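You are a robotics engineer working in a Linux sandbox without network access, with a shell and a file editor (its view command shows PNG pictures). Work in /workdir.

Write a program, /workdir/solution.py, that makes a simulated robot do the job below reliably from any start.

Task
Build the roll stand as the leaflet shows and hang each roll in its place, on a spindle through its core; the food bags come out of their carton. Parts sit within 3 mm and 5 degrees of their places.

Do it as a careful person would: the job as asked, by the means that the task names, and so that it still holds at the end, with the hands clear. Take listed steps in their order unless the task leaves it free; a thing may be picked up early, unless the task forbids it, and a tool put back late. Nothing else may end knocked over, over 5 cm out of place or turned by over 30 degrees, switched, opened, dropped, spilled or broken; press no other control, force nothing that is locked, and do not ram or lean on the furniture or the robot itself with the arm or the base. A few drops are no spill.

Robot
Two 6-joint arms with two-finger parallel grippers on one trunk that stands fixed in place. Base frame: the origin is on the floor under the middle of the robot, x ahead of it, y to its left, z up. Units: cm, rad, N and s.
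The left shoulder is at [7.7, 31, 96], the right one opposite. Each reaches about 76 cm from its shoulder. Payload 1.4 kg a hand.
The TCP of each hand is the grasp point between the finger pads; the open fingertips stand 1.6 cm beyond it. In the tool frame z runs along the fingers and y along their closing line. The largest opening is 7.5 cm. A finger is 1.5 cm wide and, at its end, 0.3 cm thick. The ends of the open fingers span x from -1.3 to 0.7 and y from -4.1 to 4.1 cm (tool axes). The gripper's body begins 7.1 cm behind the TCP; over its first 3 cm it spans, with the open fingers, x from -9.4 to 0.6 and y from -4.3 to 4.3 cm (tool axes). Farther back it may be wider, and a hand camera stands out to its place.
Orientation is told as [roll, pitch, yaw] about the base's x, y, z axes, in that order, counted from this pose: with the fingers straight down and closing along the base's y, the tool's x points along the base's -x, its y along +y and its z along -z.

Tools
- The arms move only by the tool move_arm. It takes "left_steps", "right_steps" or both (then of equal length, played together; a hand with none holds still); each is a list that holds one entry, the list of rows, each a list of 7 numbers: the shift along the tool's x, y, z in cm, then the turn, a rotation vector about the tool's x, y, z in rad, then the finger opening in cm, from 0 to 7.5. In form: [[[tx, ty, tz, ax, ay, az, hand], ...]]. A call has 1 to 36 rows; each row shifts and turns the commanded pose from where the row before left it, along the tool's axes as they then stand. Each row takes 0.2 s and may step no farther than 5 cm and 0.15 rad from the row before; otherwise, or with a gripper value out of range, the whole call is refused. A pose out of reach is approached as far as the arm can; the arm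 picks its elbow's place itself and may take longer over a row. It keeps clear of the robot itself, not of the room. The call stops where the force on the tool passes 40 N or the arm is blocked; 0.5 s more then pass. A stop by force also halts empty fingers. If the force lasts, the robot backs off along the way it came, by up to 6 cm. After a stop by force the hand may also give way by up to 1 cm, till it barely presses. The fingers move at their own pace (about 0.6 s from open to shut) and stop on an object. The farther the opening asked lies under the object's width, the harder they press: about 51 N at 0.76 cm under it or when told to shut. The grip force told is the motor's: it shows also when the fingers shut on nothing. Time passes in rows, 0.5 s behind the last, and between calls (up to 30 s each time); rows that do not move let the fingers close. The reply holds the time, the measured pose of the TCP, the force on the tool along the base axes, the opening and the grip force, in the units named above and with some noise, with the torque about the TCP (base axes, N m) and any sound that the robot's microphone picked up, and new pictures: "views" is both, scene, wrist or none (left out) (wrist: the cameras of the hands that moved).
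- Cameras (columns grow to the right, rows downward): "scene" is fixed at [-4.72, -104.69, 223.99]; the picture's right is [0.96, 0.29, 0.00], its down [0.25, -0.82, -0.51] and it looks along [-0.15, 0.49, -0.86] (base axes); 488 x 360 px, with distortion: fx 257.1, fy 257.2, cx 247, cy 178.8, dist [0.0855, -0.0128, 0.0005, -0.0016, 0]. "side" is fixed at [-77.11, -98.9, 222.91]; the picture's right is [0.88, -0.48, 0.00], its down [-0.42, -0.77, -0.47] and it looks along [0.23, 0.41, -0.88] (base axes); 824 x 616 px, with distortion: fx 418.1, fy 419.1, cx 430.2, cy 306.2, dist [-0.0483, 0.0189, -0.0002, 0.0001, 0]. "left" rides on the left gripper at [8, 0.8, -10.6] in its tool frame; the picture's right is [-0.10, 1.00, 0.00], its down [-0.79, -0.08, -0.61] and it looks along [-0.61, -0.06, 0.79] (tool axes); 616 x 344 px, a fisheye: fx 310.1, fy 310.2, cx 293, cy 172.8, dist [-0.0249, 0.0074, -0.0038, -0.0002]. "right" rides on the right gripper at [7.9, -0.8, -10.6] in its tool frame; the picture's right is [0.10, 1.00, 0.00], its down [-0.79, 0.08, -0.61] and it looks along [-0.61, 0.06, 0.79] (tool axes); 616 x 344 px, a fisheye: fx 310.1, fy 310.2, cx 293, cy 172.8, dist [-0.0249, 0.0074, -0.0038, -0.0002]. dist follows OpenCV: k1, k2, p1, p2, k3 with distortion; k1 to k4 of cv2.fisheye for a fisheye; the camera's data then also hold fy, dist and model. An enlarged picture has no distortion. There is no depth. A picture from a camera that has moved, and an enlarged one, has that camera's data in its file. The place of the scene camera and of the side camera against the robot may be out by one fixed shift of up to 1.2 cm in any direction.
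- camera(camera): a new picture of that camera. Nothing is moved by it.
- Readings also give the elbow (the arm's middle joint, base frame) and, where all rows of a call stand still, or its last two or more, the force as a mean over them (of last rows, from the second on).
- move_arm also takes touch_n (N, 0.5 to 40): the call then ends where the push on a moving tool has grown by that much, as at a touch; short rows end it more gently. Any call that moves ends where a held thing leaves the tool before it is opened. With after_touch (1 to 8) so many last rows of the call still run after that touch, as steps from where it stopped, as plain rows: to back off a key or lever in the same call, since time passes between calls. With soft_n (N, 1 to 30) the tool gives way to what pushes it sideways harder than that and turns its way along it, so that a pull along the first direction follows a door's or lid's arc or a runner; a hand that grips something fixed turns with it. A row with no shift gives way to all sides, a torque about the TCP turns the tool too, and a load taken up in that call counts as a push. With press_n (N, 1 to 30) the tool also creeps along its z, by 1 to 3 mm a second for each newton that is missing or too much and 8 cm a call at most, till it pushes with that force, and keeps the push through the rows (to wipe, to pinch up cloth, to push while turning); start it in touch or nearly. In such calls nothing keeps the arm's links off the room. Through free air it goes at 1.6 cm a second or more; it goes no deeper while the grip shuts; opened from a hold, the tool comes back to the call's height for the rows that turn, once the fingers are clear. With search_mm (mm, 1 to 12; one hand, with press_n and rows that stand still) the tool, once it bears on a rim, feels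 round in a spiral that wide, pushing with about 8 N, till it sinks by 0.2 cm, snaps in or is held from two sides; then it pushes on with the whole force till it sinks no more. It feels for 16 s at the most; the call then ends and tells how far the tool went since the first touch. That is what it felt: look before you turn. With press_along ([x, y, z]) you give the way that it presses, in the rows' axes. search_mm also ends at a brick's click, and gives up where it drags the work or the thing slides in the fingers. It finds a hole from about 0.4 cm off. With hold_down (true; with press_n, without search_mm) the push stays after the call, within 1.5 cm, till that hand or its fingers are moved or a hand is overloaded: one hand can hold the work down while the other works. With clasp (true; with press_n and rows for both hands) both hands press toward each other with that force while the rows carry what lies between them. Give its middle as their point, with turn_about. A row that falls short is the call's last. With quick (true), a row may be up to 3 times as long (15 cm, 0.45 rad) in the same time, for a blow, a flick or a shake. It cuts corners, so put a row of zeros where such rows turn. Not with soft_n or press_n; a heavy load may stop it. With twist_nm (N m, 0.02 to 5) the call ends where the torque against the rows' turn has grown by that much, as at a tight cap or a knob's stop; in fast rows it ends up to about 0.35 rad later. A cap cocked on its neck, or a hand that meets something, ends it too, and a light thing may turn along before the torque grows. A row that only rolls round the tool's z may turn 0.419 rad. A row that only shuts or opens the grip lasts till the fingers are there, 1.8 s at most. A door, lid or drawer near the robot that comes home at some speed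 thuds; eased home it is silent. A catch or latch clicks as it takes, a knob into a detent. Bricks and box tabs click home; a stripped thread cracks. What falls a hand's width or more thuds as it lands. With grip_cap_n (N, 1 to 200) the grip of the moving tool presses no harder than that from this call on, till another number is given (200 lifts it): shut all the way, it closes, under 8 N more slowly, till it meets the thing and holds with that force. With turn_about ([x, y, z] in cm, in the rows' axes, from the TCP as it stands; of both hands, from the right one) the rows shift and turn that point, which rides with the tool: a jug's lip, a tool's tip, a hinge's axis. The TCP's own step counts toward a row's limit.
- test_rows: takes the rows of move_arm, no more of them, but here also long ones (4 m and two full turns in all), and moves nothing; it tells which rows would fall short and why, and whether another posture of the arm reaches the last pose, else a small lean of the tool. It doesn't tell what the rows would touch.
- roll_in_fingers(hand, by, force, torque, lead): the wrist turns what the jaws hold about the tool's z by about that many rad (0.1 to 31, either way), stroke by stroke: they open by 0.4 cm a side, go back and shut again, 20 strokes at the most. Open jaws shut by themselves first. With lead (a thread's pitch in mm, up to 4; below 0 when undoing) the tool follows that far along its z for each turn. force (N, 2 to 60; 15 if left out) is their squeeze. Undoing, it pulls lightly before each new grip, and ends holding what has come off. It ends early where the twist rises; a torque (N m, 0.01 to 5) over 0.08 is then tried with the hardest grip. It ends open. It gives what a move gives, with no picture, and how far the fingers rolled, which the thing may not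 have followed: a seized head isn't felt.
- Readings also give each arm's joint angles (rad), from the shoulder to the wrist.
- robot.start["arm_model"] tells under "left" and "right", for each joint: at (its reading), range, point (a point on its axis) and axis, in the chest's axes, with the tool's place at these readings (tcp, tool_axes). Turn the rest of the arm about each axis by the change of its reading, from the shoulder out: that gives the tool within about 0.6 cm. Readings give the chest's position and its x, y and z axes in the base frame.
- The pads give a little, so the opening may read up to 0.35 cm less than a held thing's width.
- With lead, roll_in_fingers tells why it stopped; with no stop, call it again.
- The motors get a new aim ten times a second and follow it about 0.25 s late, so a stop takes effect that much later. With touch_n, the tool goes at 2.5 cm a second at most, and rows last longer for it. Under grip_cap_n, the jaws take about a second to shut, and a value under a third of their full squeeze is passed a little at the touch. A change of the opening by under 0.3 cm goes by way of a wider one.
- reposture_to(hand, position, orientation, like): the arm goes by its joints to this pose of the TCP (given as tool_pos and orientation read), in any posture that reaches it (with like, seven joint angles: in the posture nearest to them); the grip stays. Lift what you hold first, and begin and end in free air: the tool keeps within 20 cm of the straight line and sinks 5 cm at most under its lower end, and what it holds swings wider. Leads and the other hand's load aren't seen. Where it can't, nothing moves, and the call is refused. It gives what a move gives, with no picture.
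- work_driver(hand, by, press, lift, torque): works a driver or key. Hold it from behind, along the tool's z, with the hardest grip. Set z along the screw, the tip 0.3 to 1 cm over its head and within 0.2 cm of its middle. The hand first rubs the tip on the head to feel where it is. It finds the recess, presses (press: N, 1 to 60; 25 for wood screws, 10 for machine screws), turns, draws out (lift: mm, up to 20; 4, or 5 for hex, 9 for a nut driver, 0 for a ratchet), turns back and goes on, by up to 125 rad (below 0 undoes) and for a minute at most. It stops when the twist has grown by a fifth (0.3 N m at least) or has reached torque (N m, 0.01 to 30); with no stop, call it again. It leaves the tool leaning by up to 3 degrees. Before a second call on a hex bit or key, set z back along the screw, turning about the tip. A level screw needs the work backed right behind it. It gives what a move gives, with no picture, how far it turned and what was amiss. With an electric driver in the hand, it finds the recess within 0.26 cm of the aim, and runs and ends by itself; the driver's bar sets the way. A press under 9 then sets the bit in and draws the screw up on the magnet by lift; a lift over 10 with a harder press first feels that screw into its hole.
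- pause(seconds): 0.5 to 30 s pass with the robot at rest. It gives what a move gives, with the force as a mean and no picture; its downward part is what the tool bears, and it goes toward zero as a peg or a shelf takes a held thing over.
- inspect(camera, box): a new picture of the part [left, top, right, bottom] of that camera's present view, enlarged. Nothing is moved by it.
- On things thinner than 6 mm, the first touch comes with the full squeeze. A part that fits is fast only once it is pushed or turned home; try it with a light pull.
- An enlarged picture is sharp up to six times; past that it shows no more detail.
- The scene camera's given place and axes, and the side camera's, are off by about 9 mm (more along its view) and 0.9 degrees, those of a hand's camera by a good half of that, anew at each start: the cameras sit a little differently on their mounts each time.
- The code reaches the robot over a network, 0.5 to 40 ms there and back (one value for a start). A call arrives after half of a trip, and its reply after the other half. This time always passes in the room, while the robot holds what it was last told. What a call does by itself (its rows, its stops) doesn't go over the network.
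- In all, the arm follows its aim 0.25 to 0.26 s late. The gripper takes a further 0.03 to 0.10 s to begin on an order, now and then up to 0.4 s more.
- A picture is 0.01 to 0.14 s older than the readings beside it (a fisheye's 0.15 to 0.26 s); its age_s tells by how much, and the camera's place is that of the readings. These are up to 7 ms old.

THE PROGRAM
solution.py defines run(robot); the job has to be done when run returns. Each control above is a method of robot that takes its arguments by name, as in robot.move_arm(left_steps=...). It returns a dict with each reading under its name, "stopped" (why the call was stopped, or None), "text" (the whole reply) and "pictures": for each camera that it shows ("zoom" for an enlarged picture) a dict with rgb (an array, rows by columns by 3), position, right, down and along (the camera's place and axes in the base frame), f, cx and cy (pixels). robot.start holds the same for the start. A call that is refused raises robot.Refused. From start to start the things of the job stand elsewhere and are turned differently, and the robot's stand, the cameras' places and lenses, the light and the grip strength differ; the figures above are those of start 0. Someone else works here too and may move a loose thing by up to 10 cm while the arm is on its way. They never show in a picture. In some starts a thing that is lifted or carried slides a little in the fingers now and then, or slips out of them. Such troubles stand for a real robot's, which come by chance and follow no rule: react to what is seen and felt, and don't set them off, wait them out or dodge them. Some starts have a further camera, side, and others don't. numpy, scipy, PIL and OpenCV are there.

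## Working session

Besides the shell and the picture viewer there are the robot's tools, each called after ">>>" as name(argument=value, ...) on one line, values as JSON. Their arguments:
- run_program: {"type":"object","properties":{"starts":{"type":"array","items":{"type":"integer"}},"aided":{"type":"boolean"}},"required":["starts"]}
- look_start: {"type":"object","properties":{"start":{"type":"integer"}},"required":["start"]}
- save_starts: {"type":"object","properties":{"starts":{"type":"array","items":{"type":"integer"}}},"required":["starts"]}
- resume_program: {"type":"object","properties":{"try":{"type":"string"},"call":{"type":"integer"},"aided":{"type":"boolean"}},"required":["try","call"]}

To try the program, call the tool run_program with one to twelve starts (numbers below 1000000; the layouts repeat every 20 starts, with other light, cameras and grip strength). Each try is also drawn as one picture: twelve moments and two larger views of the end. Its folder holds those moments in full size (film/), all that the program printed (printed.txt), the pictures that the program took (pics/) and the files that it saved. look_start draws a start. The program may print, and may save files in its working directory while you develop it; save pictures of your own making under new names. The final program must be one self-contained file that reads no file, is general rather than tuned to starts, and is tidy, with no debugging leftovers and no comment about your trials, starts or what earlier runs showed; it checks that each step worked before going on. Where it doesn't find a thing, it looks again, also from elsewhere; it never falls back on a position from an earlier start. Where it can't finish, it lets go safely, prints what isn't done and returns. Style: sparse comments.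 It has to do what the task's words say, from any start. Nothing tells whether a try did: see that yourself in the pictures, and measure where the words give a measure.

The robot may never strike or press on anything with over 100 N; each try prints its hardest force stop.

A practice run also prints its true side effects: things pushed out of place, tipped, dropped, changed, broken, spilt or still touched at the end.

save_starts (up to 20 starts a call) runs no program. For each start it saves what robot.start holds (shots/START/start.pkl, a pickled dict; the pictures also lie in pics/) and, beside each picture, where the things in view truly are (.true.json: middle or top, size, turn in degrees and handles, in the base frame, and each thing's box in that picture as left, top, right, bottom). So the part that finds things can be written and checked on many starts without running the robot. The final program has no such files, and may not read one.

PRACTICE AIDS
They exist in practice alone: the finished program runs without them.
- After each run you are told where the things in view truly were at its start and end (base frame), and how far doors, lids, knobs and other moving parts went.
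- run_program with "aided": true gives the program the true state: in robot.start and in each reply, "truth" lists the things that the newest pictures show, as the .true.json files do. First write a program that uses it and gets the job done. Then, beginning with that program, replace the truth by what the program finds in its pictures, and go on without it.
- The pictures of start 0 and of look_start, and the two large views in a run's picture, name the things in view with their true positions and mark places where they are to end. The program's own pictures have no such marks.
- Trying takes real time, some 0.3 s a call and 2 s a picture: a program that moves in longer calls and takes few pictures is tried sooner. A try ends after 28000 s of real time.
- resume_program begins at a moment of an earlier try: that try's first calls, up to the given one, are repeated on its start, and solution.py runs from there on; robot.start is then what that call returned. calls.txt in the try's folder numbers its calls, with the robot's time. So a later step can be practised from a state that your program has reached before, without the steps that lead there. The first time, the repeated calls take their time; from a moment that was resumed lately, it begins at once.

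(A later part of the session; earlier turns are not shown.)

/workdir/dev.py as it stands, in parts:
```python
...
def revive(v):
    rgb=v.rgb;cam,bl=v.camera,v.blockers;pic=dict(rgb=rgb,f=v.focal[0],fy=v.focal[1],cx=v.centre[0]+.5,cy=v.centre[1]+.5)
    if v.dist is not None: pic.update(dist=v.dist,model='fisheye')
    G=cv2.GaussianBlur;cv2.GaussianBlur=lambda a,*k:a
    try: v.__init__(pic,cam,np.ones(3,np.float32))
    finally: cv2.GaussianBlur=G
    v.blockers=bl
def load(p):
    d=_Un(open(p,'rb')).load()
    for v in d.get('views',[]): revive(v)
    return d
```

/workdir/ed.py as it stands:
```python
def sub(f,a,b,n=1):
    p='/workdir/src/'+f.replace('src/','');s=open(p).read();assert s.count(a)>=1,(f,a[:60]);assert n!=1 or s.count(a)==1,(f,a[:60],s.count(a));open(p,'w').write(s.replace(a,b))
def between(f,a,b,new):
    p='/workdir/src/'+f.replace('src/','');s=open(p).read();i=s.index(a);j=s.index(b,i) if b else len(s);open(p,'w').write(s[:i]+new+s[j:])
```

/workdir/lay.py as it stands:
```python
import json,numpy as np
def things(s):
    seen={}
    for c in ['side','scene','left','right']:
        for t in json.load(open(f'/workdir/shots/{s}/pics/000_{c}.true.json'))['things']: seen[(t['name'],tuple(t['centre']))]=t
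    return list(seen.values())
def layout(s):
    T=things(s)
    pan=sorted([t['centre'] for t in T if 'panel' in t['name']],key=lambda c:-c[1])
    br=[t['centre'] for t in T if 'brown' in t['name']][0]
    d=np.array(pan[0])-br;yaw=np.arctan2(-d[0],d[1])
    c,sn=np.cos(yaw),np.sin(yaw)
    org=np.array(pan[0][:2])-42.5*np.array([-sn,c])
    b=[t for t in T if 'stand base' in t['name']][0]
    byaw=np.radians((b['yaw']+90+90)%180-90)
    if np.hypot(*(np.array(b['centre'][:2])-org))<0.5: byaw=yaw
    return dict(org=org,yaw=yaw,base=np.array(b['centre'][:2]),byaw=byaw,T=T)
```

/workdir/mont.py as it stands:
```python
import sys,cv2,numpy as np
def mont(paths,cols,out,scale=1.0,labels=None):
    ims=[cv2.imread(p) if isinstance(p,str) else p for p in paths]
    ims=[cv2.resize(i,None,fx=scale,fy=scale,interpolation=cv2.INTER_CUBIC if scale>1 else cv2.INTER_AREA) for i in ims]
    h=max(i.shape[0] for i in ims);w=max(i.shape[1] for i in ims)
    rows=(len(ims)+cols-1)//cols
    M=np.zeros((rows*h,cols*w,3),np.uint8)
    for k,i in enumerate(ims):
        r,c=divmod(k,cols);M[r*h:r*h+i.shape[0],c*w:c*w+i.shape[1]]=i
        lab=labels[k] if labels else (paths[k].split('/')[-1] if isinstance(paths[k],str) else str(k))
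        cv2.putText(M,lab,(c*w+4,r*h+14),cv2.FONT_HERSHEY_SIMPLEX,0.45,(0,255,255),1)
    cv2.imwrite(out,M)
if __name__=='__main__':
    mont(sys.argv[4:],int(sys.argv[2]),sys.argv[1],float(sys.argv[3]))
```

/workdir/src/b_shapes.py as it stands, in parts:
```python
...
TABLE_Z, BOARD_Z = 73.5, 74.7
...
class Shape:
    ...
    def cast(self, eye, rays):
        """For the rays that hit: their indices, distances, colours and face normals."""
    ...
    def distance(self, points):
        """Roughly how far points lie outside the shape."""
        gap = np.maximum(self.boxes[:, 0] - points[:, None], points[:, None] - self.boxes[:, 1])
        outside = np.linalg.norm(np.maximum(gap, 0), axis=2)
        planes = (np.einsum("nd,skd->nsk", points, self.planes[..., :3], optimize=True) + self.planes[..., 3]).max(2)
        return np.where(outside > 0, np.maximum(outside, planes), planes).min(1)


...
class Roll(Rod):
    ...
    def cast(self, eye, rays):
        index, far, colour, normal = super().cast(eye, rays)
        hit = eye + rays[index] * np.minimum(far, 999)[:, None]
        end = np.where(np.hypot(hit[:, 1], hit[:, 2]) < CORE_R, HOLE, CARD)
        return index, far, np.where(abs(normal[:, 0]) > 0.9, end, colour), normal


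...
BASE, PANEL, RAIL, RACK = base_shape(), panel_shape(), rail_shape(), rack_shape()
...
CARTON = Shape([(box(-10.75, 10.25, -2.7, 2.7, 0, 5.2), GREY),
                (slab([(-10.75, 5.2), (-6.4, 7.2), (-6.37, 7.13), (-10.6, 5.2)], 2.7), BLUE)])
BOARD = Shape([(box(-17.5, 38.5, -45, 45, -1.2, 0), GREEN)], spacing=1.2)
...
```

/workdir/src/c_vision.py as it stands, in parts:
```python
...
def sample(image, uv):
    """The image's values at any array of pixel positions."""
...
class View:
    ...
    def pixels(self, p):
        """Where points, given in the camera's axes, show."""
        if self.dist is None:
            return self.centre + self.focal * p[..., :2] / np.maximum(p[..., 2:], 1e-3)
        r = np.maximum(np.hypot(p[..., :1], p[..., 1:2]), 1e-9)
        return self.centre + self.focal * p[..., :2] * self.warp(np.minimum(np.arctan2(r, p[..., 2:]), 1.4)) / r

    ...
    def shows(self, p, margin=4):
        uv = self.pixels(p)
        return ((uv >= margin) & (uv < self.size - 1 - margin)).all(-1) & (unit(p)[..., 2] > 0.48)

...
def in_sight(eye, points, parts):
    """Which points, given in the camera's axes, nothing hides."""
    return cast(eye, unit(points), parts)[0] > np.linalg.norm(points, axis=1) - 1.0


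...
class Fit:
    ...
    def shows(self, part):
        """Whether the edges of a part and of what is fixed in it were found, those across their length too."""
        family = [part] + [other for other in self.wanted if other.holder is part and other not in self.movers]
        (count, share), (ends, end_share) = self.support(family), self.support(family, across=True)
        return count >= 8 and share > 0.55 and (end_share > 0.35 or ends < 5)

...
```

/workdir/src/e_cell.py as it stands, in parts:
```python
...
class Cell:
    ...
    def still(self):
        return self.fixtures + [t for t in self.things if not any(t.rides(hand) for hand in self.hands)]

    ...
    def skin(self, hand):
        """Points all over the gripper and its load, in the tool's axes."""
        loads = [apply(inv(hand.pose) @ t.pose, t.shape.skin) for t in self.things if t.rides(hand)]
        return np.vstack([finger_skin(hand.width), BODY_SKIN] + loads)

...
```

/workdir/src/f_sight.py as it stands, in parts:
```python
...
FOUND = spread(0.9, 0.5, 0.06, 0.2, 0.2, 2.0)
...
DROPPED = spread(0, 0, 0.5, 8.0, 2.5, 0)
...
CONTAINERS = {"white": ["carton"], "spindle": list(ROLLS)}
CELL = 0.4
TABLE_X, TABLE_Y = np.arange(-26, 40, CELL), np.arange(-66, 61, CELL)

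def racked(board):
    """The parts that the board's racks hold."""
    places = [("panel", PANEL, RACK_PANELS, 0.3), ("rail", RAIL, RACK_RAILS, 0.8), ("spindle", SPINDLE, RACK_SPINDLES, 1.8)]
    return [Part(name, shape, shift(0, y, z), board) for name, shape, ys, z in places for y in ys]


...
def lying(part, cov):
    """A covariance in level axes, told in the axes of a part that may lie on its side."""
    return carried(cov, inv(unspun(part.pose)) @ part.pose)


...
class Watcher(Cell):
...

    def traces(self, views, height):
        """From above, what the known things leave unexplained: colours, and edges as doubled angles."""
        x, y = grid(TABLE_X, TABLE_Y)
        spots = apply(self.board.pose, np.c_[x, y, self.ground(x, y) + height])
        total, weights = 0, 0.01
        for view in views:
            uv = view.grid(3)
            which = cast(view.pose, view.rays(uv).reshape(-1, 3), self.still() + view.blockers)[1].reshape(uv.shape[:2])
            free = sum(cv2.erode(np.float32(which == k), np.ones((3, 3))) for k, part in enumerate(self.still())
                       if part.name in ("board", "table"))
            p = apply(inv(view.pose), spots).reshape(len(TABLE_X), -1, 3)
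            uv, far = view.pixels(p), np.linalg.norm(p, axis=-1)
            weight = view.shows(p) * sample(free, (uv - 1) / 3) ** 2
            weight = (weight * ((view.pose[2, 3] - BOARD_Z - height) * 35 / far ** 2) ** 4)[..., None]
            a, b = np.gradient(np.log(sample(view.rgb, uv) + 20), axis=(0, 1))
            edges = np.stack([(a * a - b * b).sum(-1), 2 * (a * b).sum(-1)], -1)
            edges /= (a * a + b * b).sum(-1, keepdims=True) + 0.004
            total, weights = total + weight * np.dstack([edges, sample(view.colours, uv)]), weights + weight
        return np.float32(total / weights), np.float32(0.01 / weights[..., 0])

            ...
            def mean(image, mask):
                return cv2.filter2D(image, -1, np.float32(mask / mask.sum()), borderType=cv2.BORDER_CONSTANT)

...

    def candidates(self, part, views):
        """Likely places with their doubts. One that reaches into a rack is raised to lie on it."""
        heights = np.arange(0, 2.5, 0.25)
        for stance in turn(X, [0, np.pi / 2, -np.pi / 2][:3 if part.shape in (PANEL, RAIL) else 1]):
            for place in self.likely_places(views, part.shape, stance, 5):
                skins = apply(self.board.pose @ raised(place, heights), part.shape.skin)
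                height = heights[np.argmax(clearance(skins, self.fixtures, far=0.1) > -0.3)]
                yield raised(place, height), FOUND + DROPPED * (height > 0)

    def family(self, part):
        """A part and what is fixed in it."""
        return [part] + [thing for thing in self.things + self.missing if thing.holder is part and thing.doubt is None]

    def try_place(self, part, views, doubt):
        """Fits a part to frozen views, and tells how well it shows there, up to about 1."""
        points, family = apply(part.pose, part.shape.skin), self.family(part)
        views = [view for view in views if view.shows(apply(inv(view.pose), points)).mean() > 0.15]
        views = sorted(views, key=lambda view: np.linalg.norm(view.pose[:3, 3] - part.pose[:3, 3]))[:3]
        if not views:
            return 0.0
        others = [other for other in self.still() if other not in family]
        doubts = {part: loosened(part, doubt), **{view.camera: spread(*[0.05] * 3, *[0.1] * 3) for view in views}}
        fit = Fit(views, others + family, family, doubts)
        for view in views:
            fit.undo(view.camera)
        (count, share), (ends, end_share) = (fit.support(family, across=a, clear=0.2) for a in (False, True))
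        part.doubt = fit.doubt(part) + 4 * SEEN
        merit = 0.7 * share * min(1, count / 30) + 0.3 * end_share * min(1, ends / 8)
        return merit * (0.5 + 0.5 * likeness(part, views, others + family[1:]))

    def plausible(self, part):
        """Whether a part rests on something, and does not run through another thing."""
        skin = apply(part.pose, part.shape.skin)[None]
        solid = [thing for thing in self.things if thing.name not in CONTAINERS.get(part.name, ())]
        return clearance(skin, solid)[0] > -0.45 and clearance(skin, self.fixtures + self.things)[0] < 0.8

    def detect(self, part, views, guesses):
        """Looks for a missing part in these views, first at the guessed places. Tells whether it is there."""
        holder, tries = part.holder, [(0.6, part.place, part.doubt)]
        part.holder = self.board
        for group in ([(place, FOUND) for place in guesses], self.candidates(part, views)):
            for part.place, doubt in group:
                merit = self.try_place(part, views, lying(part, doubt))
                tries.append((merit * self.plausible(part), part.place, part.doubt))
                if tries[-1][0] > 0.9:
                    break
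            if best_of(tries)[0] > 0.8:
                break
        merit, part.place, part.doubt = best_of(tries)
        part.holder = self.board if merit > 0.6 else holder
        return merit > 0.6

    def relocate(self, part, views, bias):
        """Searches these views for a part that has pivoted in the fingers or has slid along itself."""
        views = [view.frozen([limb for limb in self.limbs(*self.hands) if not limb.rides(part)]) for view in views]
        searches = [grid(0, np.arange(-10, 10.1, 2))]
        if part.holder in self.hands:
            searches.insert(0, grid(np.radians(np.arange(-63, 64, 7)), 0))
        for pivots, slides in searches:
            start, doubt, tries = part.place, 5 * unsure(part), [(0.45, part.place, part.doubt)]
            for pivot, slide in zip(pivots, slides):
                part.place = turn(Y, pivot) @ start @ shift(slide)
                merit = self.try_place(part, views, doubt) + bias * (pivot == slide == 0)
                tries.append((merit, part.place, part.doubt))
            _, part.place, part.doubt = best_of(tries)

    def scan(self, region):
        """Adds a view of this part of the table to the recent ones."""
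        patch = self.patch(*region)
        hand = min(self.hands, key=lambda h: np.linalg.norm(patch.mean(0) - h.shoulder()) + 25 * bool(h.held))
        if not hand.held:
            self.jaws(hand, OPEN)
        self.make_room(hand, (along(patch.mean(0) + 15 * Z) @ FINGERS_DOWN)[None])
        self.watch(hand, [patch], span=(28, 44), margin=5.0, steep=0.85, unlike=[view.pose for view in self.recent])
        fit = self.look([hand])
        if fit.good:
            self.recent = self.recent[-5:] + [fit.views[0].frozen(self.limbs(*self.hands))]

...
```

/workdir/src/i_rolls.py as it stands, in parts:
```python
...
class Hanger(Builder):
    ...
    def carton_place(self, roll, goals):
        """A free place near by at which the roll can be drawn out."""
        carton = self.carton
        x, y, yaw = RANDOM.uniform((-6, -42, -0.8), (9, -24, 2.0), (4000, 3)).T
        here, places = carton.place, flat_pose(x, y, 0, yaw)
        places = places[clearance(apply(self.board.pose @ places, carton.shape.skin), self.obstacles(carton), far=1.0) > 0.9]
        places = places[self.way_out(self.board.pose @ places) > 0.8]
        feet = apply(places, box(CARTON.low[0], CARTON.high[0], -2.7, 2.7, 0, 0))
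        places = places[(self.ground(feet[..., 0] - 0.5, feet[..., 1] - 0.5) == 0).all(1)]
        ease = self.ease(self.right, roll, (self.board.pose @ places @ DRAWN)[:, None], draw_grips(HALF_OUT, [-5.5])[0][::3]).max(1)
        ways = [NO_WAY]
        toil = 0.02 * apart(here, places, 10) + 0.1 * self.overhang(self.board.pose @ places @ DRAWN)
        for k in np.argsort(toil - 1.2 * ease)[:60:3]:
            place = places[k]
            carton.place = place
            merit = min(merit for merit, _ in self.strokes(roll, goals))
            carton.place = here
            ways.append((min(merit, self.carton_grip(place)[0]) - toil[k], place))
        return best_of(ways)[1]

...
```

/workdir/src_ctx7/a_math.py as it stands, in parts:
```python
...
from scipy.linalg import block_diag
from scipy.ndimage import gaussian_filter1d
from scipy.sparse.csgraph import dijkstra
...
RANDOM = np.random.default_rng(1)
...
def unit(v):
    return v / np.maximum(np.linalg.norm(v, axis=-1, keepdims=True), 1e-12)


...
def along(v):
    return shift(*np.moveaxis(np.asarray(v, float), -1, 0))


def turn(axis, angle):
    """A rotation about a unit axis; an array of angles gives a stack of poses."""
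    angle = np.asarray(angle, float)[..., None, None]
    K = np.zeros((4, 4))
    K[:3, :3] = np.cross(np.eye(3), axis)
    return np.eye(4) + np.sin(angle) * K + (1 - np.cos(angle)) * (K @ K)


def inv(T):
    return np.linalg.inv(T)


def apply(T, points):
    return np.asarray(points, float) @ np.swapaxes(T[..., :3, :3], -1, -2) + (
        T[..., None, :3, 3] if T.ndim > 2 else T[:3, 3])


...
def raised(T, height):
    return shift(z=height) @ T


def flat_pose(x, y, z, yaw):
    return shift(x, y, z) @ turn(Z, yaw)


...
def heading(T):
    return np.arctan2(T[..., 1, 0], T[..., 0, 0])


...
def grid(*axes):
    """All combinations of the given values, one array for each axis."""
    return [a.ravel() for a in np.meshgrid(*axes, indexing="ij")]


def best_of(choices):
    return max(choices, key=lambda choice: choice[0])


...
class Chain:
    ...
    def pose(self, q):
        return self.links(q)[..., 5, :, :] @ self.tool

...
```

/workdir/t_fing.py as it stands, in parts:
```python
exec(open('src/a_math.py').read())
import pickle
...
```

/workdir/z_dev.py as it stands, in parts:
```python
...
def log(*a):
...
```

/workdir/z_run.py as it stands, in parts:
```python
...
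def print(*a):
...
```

```bash
cd /workdir && cat > t_x.py <<'E'
from dev import *
import sys
for f in sorted(glob.glob(f'runs/{sys.argv[1]}/step*.pkl')):
    d=load(f);T=d['truth'];B=T['board']
    o=[]
    for t in T.get('now',[]):
        p=apply(inv(B),t['centre'])
        if abs(p[1])<14 and p[2]>4 and any(k in t['name'] for k in('spindle','roll')): o.append(f"{t['name'][:3]}({p[0]:.1f},{p[1]:.1f},{p[2]:.1f})")
    if o: print(f[-7:-4],' '.join(sorted(o)))
E
python3 t_x.py 023_start5; python3 t_x.py 023_start14 | tail -4;  python3 t_x.py 023_start10 | tail -1; python3 t_x.py 023_start19 | tail -1; python3 lg.py 023_start5 0 191 300 | cut -c1-100
```

```text
193 rol(8.1,2.5,10.7) sil(8.0,2.3,10.0)
212 rol(8.0,1.7,10.7) sil(8.0,1.9,10.0)
223 rol(8.0,1.7,10.7) sil(8.0,1.9,10.0)
281 bro(2.4,2.6,8.8) rol(2.5,2.7,9.5) rol(8.0,1.7,10.7) sil(8.0,1.9,10.0)
290 bro(2.5,2.6,8.8) rol(2.5,2.7,9.5) rol(8.0,1.7,10.7) sil(8.0,1.9,10.0)
298 bro(2.5,2.6,8.8) rol(2.5,2.7,9.5) rol(8.0,1.7,10.7) sil(8.0,1.9,10.0)
350 blu(-3.3,2.7,7.6) bro(2.5,2.6,8.8) rol(-3.1,2.9,8.3) rol(2.5,2.7,9.5) rol(8.0,1.7,10.7) sil(8.0,1.9,10.0)
388 blu(-3.3,2.7,7.6) bro(2.5,2.6,8.8) rol(-3.1,2.9,8.3) rol(2.5,2.7,9.5) rol(8.0,1.7,10.7) sil(8.0,1.9,10.0)
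391 blu(-3.3,2.7,7.6) bro(2.5,2.6,8.8) rol(-3.1,2.9,8.3) rol(2.5,2.7,9.5) rol(8.0,1.7,10.7) sil(8.0,1.9,10.0)
401 blu(-3.3,2.7,7.6) bro(2.5,2.6,8.8) rol(-3.1,2.9,8.3) rol(2.5,2.7,9.5) rol(8.0,1.7,10.7) sil(8.0,1.9,10.0)
404 blu(-3.3,2.7,7.6) bro(2.5,2.6,8.8) rol(-3.1,2.9,8.3) rol(2.5,2.7,9.5) rol(8.0,1.7,10.7) sil(8.0,1.9,10.0)
414 blu(-3.3,2.7,7.6) bro(2.5,2.6,8.8) rol(-3.1,2.9,8.3) rol(2.5,2.7,9.5) rol(8.0,1.7,10.7) sil(8.0,1.9,10.0)
417 blu(-3.3,2.7,7.6) bro(2.5,2.6,8.8) rol(-3.1,2.9,8.3) rol(2.5,2.7,9.5) rol(8.0,1.7,10.7) sil(8.0,1.9,10.0)
428 blu(-3.3,2.7,7.6) bro(2.5,2.6,8.8) rol(-3.1,2.9,8.3) rol(2.5,2.7,9.5) rol(8.0,1.7,10.7) sil(8.0,1.9,10.0)
431 blu(-3.3,2.7,7.6) bro(2.5,2.6,8.8) rol(-3.1,2.9,8.3) rol(2.5,2.7,9.5) rol(8.0,1.7,10.7) sil(8.0,1.9,10.0)
441 blu(-3.3,2.7,7.6) bro(2.5,2.6,8.8) rol(-3.1,2.9,8.3) rol(2.5,2.7,9.5) rol(8.0,1.7,10.7) sil(8.0,1.9,10.0)
444 blu(-3.3,2.7,7.6) bro(2.5,2.6,8.8) rol(-3.1,2.9,8.3) rol(2.5,2.7,9.5) rol(8.0,1.7,10.7) sil(8.0,1.9,10.0)
450 blu(-3.3,2.7,7.6) bro(2.5,2.6,8.8) rol(-3.1,2.9,8.3) rol(2.5,2.7,9.5) rol(8.0,1.7,10.7) sil(8.0,1.9,10.0)
453 blu(-3.3,2.7,7.6) bro(2.5,2.6,8.8) rol(-3.1,2.9,8.3) rol(2.5,2.7,9.5) rol(8.0,1.7,10.7) sil(8.0,1.9,10.0)
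470 blu(-3.3,2.7,7.6) bro(2.5,2.6,8.8) rol(-3.1,2.9,8.3) rol(2.5,2.7,9.5) rol(8.0,1.7,10.7) sil(8.0,1.9,10.0)
473 blu(-3.3,2.7,7.6) bro(2.5,2.6,8.8) rol(-3.1,2.9,8.3) rol(2.5,2.7,9.5) rol(8.0,1.7,10.7) sil(8.0,1.9,10.0)
197 rol(5.3,0.4,10.7) sil(5.4,0.6,10.0)
244 bro(-0.4,0.7,8.8) rol(-0.3,0.7,9.5) rol(5.3,0.4,10.7) sil(5.4,0.6,10.0)
291 blu(-5.9,0.7,7.6) bro(-0.4,0.7,8.8) rol(-0.3,0.7,9.5) rol(-5.9,0.6,8.3) rol(5.3,0.4,10.7) sil(5.4,0.6,10.0)
380 blu(-5.9,0.7,7.6) bro(-0.4,0.7,8.8) rol(-0.3,0.7,9.5) rol(-11.4,0.9,7.0) rol(-6.0,0.6,8.3) rol(5.3,0.4,10.7) sil(5.3,0.5,10.0) whi(-11.5,0.9,6.3)
413 blu(-2.7,0.1,7.6) bro(2.9,-0.1,8.8) rol(-2.7,-0.0,8.3) rol(-8.3,0.1,7.0) rol(2.8,0.1,9.5) rol(8.5,0.0,10.7) sil(8.5,-0.1,10.0) whi(-8.1,-0.0,6.4)
426 blu(-2.9,0.1,7.6) bro(2.7,-0.0,8.8) rol(-2.9,0.1,8.3) rol(-8.3,0.2,7.0) rol(2.7,-0.0,9.5) rol(8.4,-0.0,10.7) sil(8.4,0.1,10.0) whi(-8.3,-0.1,6.3)
== runs/023_start5/log.txt
193 STEP t=461
193 TAKE right brown x-3.0 z0.3 l0.4 s0.0
202 TAKE left spindle x-12.3 z0.4 l0.5 s0.0
211 thread brown spindle
212 reply stopped in row 22 (left hand): the held thing left the tool; the commanded pose is now the
212 forget spindle
212 PRINT Setback: the spindle slipped out of the left hand.
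212 RECOVER 1 t=500
213 reply None ['heard: thud, thud']
216 RELOCATE brown (0.2,0.01,-0.03|0,0.1,0) -> True -> 1
223 FOUND spindle (0,17.9,1.9|0,0,180)
223 STEP t=524
223 TAKE left spindle x-12.3 z0.4 l0.5 s-0.3
232 thread brown spindle
246 hang right brown roll
281 STEP t=656
281 TAKE right blue x-3.0 z0.3 l0.4 s0.0
290 reply stopped in row 4 (right hand): the held thing left the tool; the commanded pose is now the
290 forget blue
290 PRINT Setback: the blue slipped out of the right hand.
290 RECOVER 1 t=676
293 RELOCATE base (0.12,0.04,-0.01|0,0,0.1) -> False
298 FOUND blue (-0.6,-25.9,1.9|0,0,0)
298 STEP t=698
298 TAKE right blue x-3.0 z0.3 l0.4 s0.0
```

```bash
cd /workdir && cat > src/f_search.py <<'E'


# ---------------------------------------------------------------- searching

CELL, SKY = 0.3, 3000.0
TABLE_X, TABLE_Y = np.arange(-32, 44, CELL), np.arange(-66, 61, CELL)


def ground(x, y):
    """The height of the board or the table, in the board's axes."""
    return np.where((x > BOARD.low[0]) & (abs(y) < BOARD.high[1]), 0, TABLE_Z - BOARD_Z)


def traces(view, parts, colours):
    """At half size: the edges that the parts do not explain, as doubled angles; these colours; the parts' distance."""
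    rgb = cv2.resize(view.rgb, None, fx=0.5, fy=0.5, interpolation=cv2.INTER_AREA)
    rays = view.rays(view.grid(2))
    depth, which, _, normal = cast(view.pose, rays.reshape(-1, 3), parts + view.blockers)
    surface = np.float32(2 * which + normal @ (0.2, 0.35, 0.5)).reshape(rgb.shape[:2])
    known = cv2.morphologyEx(surface, cv2.MORPH_GRADIENT, np.ones((3, 3))) > 0.18
    a, b = np.gradient(np.log(rgb + 20), axis=(1, 0))
    edges = np.stack([(a * a - b * b).sum(-1), 2 * (a * b).sum(-1)], -1)
    edges *= ((1 - 0.8 * known) / ((a * a + b * b).sum(-1) + 0.004))[..., None]
    depth = np.minimum(depth, 999).reshape(surface.shape) * view.shows(rays)
    return np.float32(np.dstack([cv2.GaussianBlur(edges, (0, 0), 0.8), view.akin[::2, ::2, colours].max(-1), depth]))


class Search:
    """Lays a bar of a shape's size on the known things all over the table, and asks the views about each place."""

    STATIONS = np.array([-1.15, -1, -0.85, -0.5, -0.17, 0.17, 0.5, 0.85, 1, 1.15])
    LINES = np.array([(-1, -0.7), (-1, 0), (0, 0), (1, 0), (1, 0.7)])

    def __init__(self, shape, views, parts, board):
        self.shape, self.board = shape, board
        self.views = [(view, traces(view, parts, shape.colours)) for view in views]
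        rays = unit(np.column_stack(grid(TABLE_X, TABLE_Y, -SKY)))
        depth = cast(raised(board, SKY), rays, [part for part in parts if part.name not in ("trunk", "wall")])[0]
        self.heights = np.maximum(SKY + rays[:, 2] * depth, -9).reshape(len(TABLE_X), -1)

    def resting(self, spots, size, relief):
        """The bar's poses at these x, y and yaw: it lies on the highest support to each side of its middle."""
        x, y, yaw = spots.T[..., None]
        arms, rows = np.linspace(0.02, 1, 20) * size[0], np.arange(len(spots))
        back, fore = (sample(relief, np.stack([y + s * np.sin(yaw) - TABLE_Y[0], x + s * np.cos(yaw) - TABLE_X[0]], -1) / CELL)
                      for s in (-arms, arms))
        i = back.argmax(1)
        for _ in range(3):
            j = ((fore - back[rows, i, None]) / (arms + arms[i, None])).argmax(1)
            slopes = (fore[rows, j, None] - back) / (arms[j, None] + arms)
            i = slopes.argmin(1)
        slope = slopes[rows, i]
        return flat_pose(*spots.T[:2], back[rows, i] + slope * arms[i], spots[:, 2]) @ turn(Y, -np.arctan(slope))

    def score(self, places, size):
        total = np.tile(np.float32([0, 0.004, 0.01]), (len(places), len(self.LINES), len(self.STATIONS), 1))
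        for view, maps in self.views:
            poses = np.float32(inv(view.pose) @ self.board @ places)
            k = np.flatnonzero(view.shows(poses[:, :3, 3], -40))
            x, y, z, middle = poses[k, :3].transpose(2, 0, 1)
            across = unit(np.cross(x, middle))
            corner = sum(np.sign((across * v).sum(1, keepdims=True)) * half * v for v, half in zip((y, z), size[1:]))
            side = size[1] * across if isinstance(self.shape, Rod) else corner
            lines = middle[:, None] + self.LINES @ np.stack([side, across], 1)
            points = np.float32(lines[:, :, None] + size[0] * self.STATIONS[:, None] * x[:, None, None])
            uv, far = np.float32(view.pixels(points)), np.linalg.norm(points, axis=-1)
            ex, ey, colour, depth = np.moveaxis(sample(maps, uv / 2 - 0.25), -1, 0)
            u, v = np.moveaxis(unit(np.gradient(uv, axis=2)), -1, 0)
            weight = (depth > far - 1.2) * (35 / np.maximum(far, 25)) ** 3
            total[k] += weight[..., None] * np.stack([ex * (v * v - u * u) - 2 * ey * u * v, colour, np.ones_like(u)], -1)
        edge, colour = np.moveaxis(total[..., :2] / total[..., 2:], -1, 0)
        sides, ends = edge[:, [1, 3], 2:-2].mean(2).min(1), -edge[:, 2, [1, -2]].mean(1)
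        inside = colour[:, 2, 2:-2].mean(1)
        outside = 0.75 * colour[:, [0, 4], 2:-2].mean((1, 2)) + 0.25 * colour[:, 2, [0, -1]].mean(1)
        return inside * (1.5 * sides + 0.5 * ends + inside - outside)

    def likely(self, stance, count):
        """The places, in the board's axes, at which the shape in this stance matches the views best."""
        size = abs(apply(stance, self.shape.high - self.shape.low)) / 2
        steps = np.arange(-int(size[2] / CELL), int(size[2] / CELL) + 1) * CELL
        ball = size[2] ** 2 - steps[:, None] ** 2 - steps ** 2
        relief = np.float32(grey_dilation(self.heights, footprint=ball >= 0, structure=np.sqrt(abs(ball))))
        spots = RANDOM.uniform((-21, -62, 0), (26, 59, np.pi), (120000, 3))
        for keep, step in ((500, 1.0), (250, 0.6), (250, 0.3), (2000, 0.0)):
            scores = np.concatenate([self.score(self.resting(some, size, relief), size)
                                     for some in np.array_split(spots, len(spots) // 2000)])
            order = np.argsort(-scores)
            cells = (spots[order] / (3, 3, 0.15)).round()
            spots = spots[order[np.sort(np.unique(cells, axis=0, return_index=True)[1])]][:keep]
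            if step:
                ahead, aside, yaw = RANDOM.normal(size=(3, len(spots), 24)) * step * np.array([2, 0.3, 0.03])[:, None, None]
                c, s = np.cos(spots[:, 2:]), np.sin(spots[:, 2:])
                moves = np.stack([ahead * c - aside * s, ahead * s + aside * c, yaw], -1)
                spots = np.vstack([spots, (spots[:, None] + moves).reshape(-1, 3)])
        places, best = self.resting(spots, size, relief), []
        while len(places) and len(best) < count:
            best.append(places[0])
            near = inv(places[0]) @ places
            places = places[(abs(near[:, 0, 3]) > 4) | (abs(near[:, 1, 3]) > 1) | (abs(near[:, 0, 0]) < 0.99)]
        flips = turn(Z, [0, np.pi][:1 + (self.shape in (CARTON, PANEL, BASE))])
        return (np.array(best)[:, None] @ flips @ stance @ along(-(self.shape.high + self.shape.low) / 2)).reshape(-1, 4, 4)
E
cat > e.py <<'E'
from ed import *
sub('a_math.py',"import gaussian_filter1d","import gaussian_filter1d, grey_dilation")
f='f_sight.py'
between(f,"CELL = 0.4","\n\ndef racked","")
between(f,"    def traces(self","    def family",'''    def candidates(self, part, views):
        """Likely places with their doubts, which are wider for a part that lies on other things."""
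        search = Search(part.shape, views, self.still(), self.board.pose)
        for stance in turn(X, [0, np.pi / 2, -np.pi / 2][:3 if part.shape in (PANEL, RAIL) else 1]):
            for place in search.likely(stance, 5):
                low = apply(place, part.shape.skin)[:, 2].min() < ground(*place[:2, 3]) + 0.2
                yield place, FOUND + DROPPED * (not low or abs(place[2, 0]) > 0.01)

''')
sub(f,"""        points, family = apply(part.pose, part.shape.skin), self.family(part)
        views = [view for view in views if view.shows(apply(inv(view.pose), points)).mean() > 0.15]
        views = sorted(views, key=lambda view: np.linalg.norm(view.pose[:3, 3] - part.pose[:3, 3]))[:3]
        if not views:
            return 0.0
        others = [other for other in self.still() if other not in family]
""","""        family, worth = self.family(part), {}
        others = [other for other in self.still() if other not in family]
        for view in views:
            p = apply(inv(view.pose) @ part.pose, part.shape.skin[::3])
            worth[view] = (view.shows(p) * in_sight(view.pose, p, others + view.blockers) / np.linalg.norm(p, axis=1)).mean()
        views = [view for view in sorted(views, key=worth.get)[-3:] if worth[view] > 0.3 * max(worth.values())]
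        if not views:
            return 0.0
""")
between(f,"    def detect(self","    def relocate",'''    def detect(self, part, views, guesses):
        """Looks for a missing part in these views, first at the guessed places. Tells whether it is there.

        A faint likeness counts only when much of the table has been seen.
        """
        least = np.interp(len(views), (2, 8), (0.8, 0.6))
        holder, tries = part.holder, [(least, part.place, part.doubt)]
        part.holder = self.board
        for group in ([(place, FOUND) for place in guesses], self.candidates(part, views)):
            for part.place, doubt in group:
                merit = self.try_place(part, views, lying(part, doubt))
                tries.append((merit * self.plausible(part), part.place, part.doubt))
                if tries[-1][0] > 0.9:
                    break
            if best_of(tries)[0] > 0.8:
                break
        merit, part.place, part.doubt = best_of(tries)
        part.holder = self.board if merit > least else holder
        return merit > least

''')
sub(f,"self.recent[-5:]","self.recent[-11:]")
sub('i_rolls.py',"self.ground(","ground(")
E
python3 e.py; cat > t_x.py <<'E'
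from dev import *
import sys
for p in sys.argv[1:]:
    d=load(p);c=d['cell'];part=d['part'];B=d['truth']['board'];t=time.time()
    for v in c.recent: revive(v)
    S=Search(part.shape,d['views'],c.still(),c.board.pose);t1=time.time();P=S.likely(np.eye(4),5);t2=time.time()
    print(p,len(d['views']),f"{t1-t:.1f} {t2-t1:.1f}s",[(apply(inv(B),x['centre']).round(1).tolist()) for x in d['truth']['now'] if part.name in x['name']])
    size=(part.shape.high-part.shape.low)/2
    for q,s in zip(P,S.score(P,size)):
        part.holder,part.place=c.board,q;m=c.try_place(part,d['views'],FOUND+DROPPED)
        print('  ',q[:3,3].round(1),round(np.degrees(heading(q))),round(np.degrees(q[2,0])),f"{s:.2f} -> {m:.2f}",part.place[:3,3].round(1))
E
ls runs/023*/det*; python3 t_x.py runs/023_start8/det2*
```

```text
runs/023_start19/det019silver.pkl
runs/023_start19/det022blue.pkl
runs/023_start19/det022brown.pkl
runs/023_start19/det022silver.pkl
runs/023_start19/det022white.pkl
runs/023_start19/det408panel.pkl
runs/023_start2/det353spindle.pkl
runs/023_start2/det356spindle.pkl
runs/023_start5/det220spindle.pkl
runs/023_start5/det223spindle.pkl
runs/023_start5/det298blue.pkl
runs/023_start8/det259blue.pkl
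runs/023_start8/det294spindle.pkl
runs/023_start8/det259blue.pkl 1 0.7 1.1s [[-0.5, -26.2, 1.8]]
   [ -0.7 -26.4   1.8] 179 0 1.78 -> 0.94 [ -0.6 -26.3   1.7]
   [ -0.8 -25.1   2.1] 3 2 1.11 -> 0.95 [ -0.6 -26.3   1.7]
   [  2.9 -25.9   2.1] 171 1 1.05 -> 0.39 [  2.8 -26.2   2.1]
   [ -0.8 -25.9   2.3] 14 0 0.88 -> 0.20 [ -0.6 -25.6   2. ]
   [ -3.5 -25.2   2.1] 172 2 0.79 -> 0.46 [ -3.1 -26.2   2.4]
runs/023_start8/det294spindle.pkl 1 0.7 1.0s [[2.9, 25.1, 2.0], [2.7, 0.2, 9.5], [8.4, 0.0, 10.7], [-0.0, 17.9, 1.8]]
   [ 2.7 25.1  2. ] 171 3 2.15 -> 0.96 [ 2.7 25.1  1.8]
   [-2.4 25.9  2.4] 171 2 1.32 -> 0.60 [-2.1 25.8  1.9]
   [ 7.9 24.4  1.3] 173 3 1.21 -> 0.55 [ 7.9 24.3  1. ]
   [ 0.9 18.2  2.9] -178 0 1.07 -> 0.64 [ 0.9 18.1  2.3]
   [-7.1 26.7  2.6] 170 8 0.90 -> 0.48 [-7.6 26.6  2.3]
```

```bash
cd /workdir && ls && wc -l src/*.py
```

```text
base0.py
build.sh
calfit.pkl
coll.pkl
dev.py
dry.sh
e.py
ed.py
fing.pkl
kin.py
lay.py
lg.py
log.txt
meas.py
mont.py
pics
plot.py
reach.py
runs
shots
smoke.py
solution.py
src
src_ctx4
src_ctx5
src_ctx6
src_ctx7
start0
t_base.py
t_board.py
t_cal.py
t_cam.py
t_col.py
t_coll.py
t_coll2.py
t_det.py
t_err.py
t_f2.py
t_f3.py
t_f4.py
t_fing.py
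t_fit.py
t_fr.py
t_gap.py
t_gap2.py
t_h1.py
t_job.py
t_kin.py
t_mos.py
t_p.py
t_p2.py
t_p3.py
t_park.py
t_plat.py
t_reach.py
t_roll.py
t_x.py
t_z.py
t_z2.py
tab.py
tab2.py
v
z_coll.py
z_coll2.py
z_dev.py
z_ins.py
z_run.py
z_survey.py
z_zoom.py
zm.py
   190 src/a_math.py
   217 src/b_shapes.py
   305 src/c_vision.py
   142 src/d_hand.py
   235 src/e_cell.py
   101 src/f_search.py
   363 src/f_sight.py
   316 src/g_skills.py
   164 src/h_job.py
   295 src/i_rolls.py
   121 src/j_run.py
  2449 total
```

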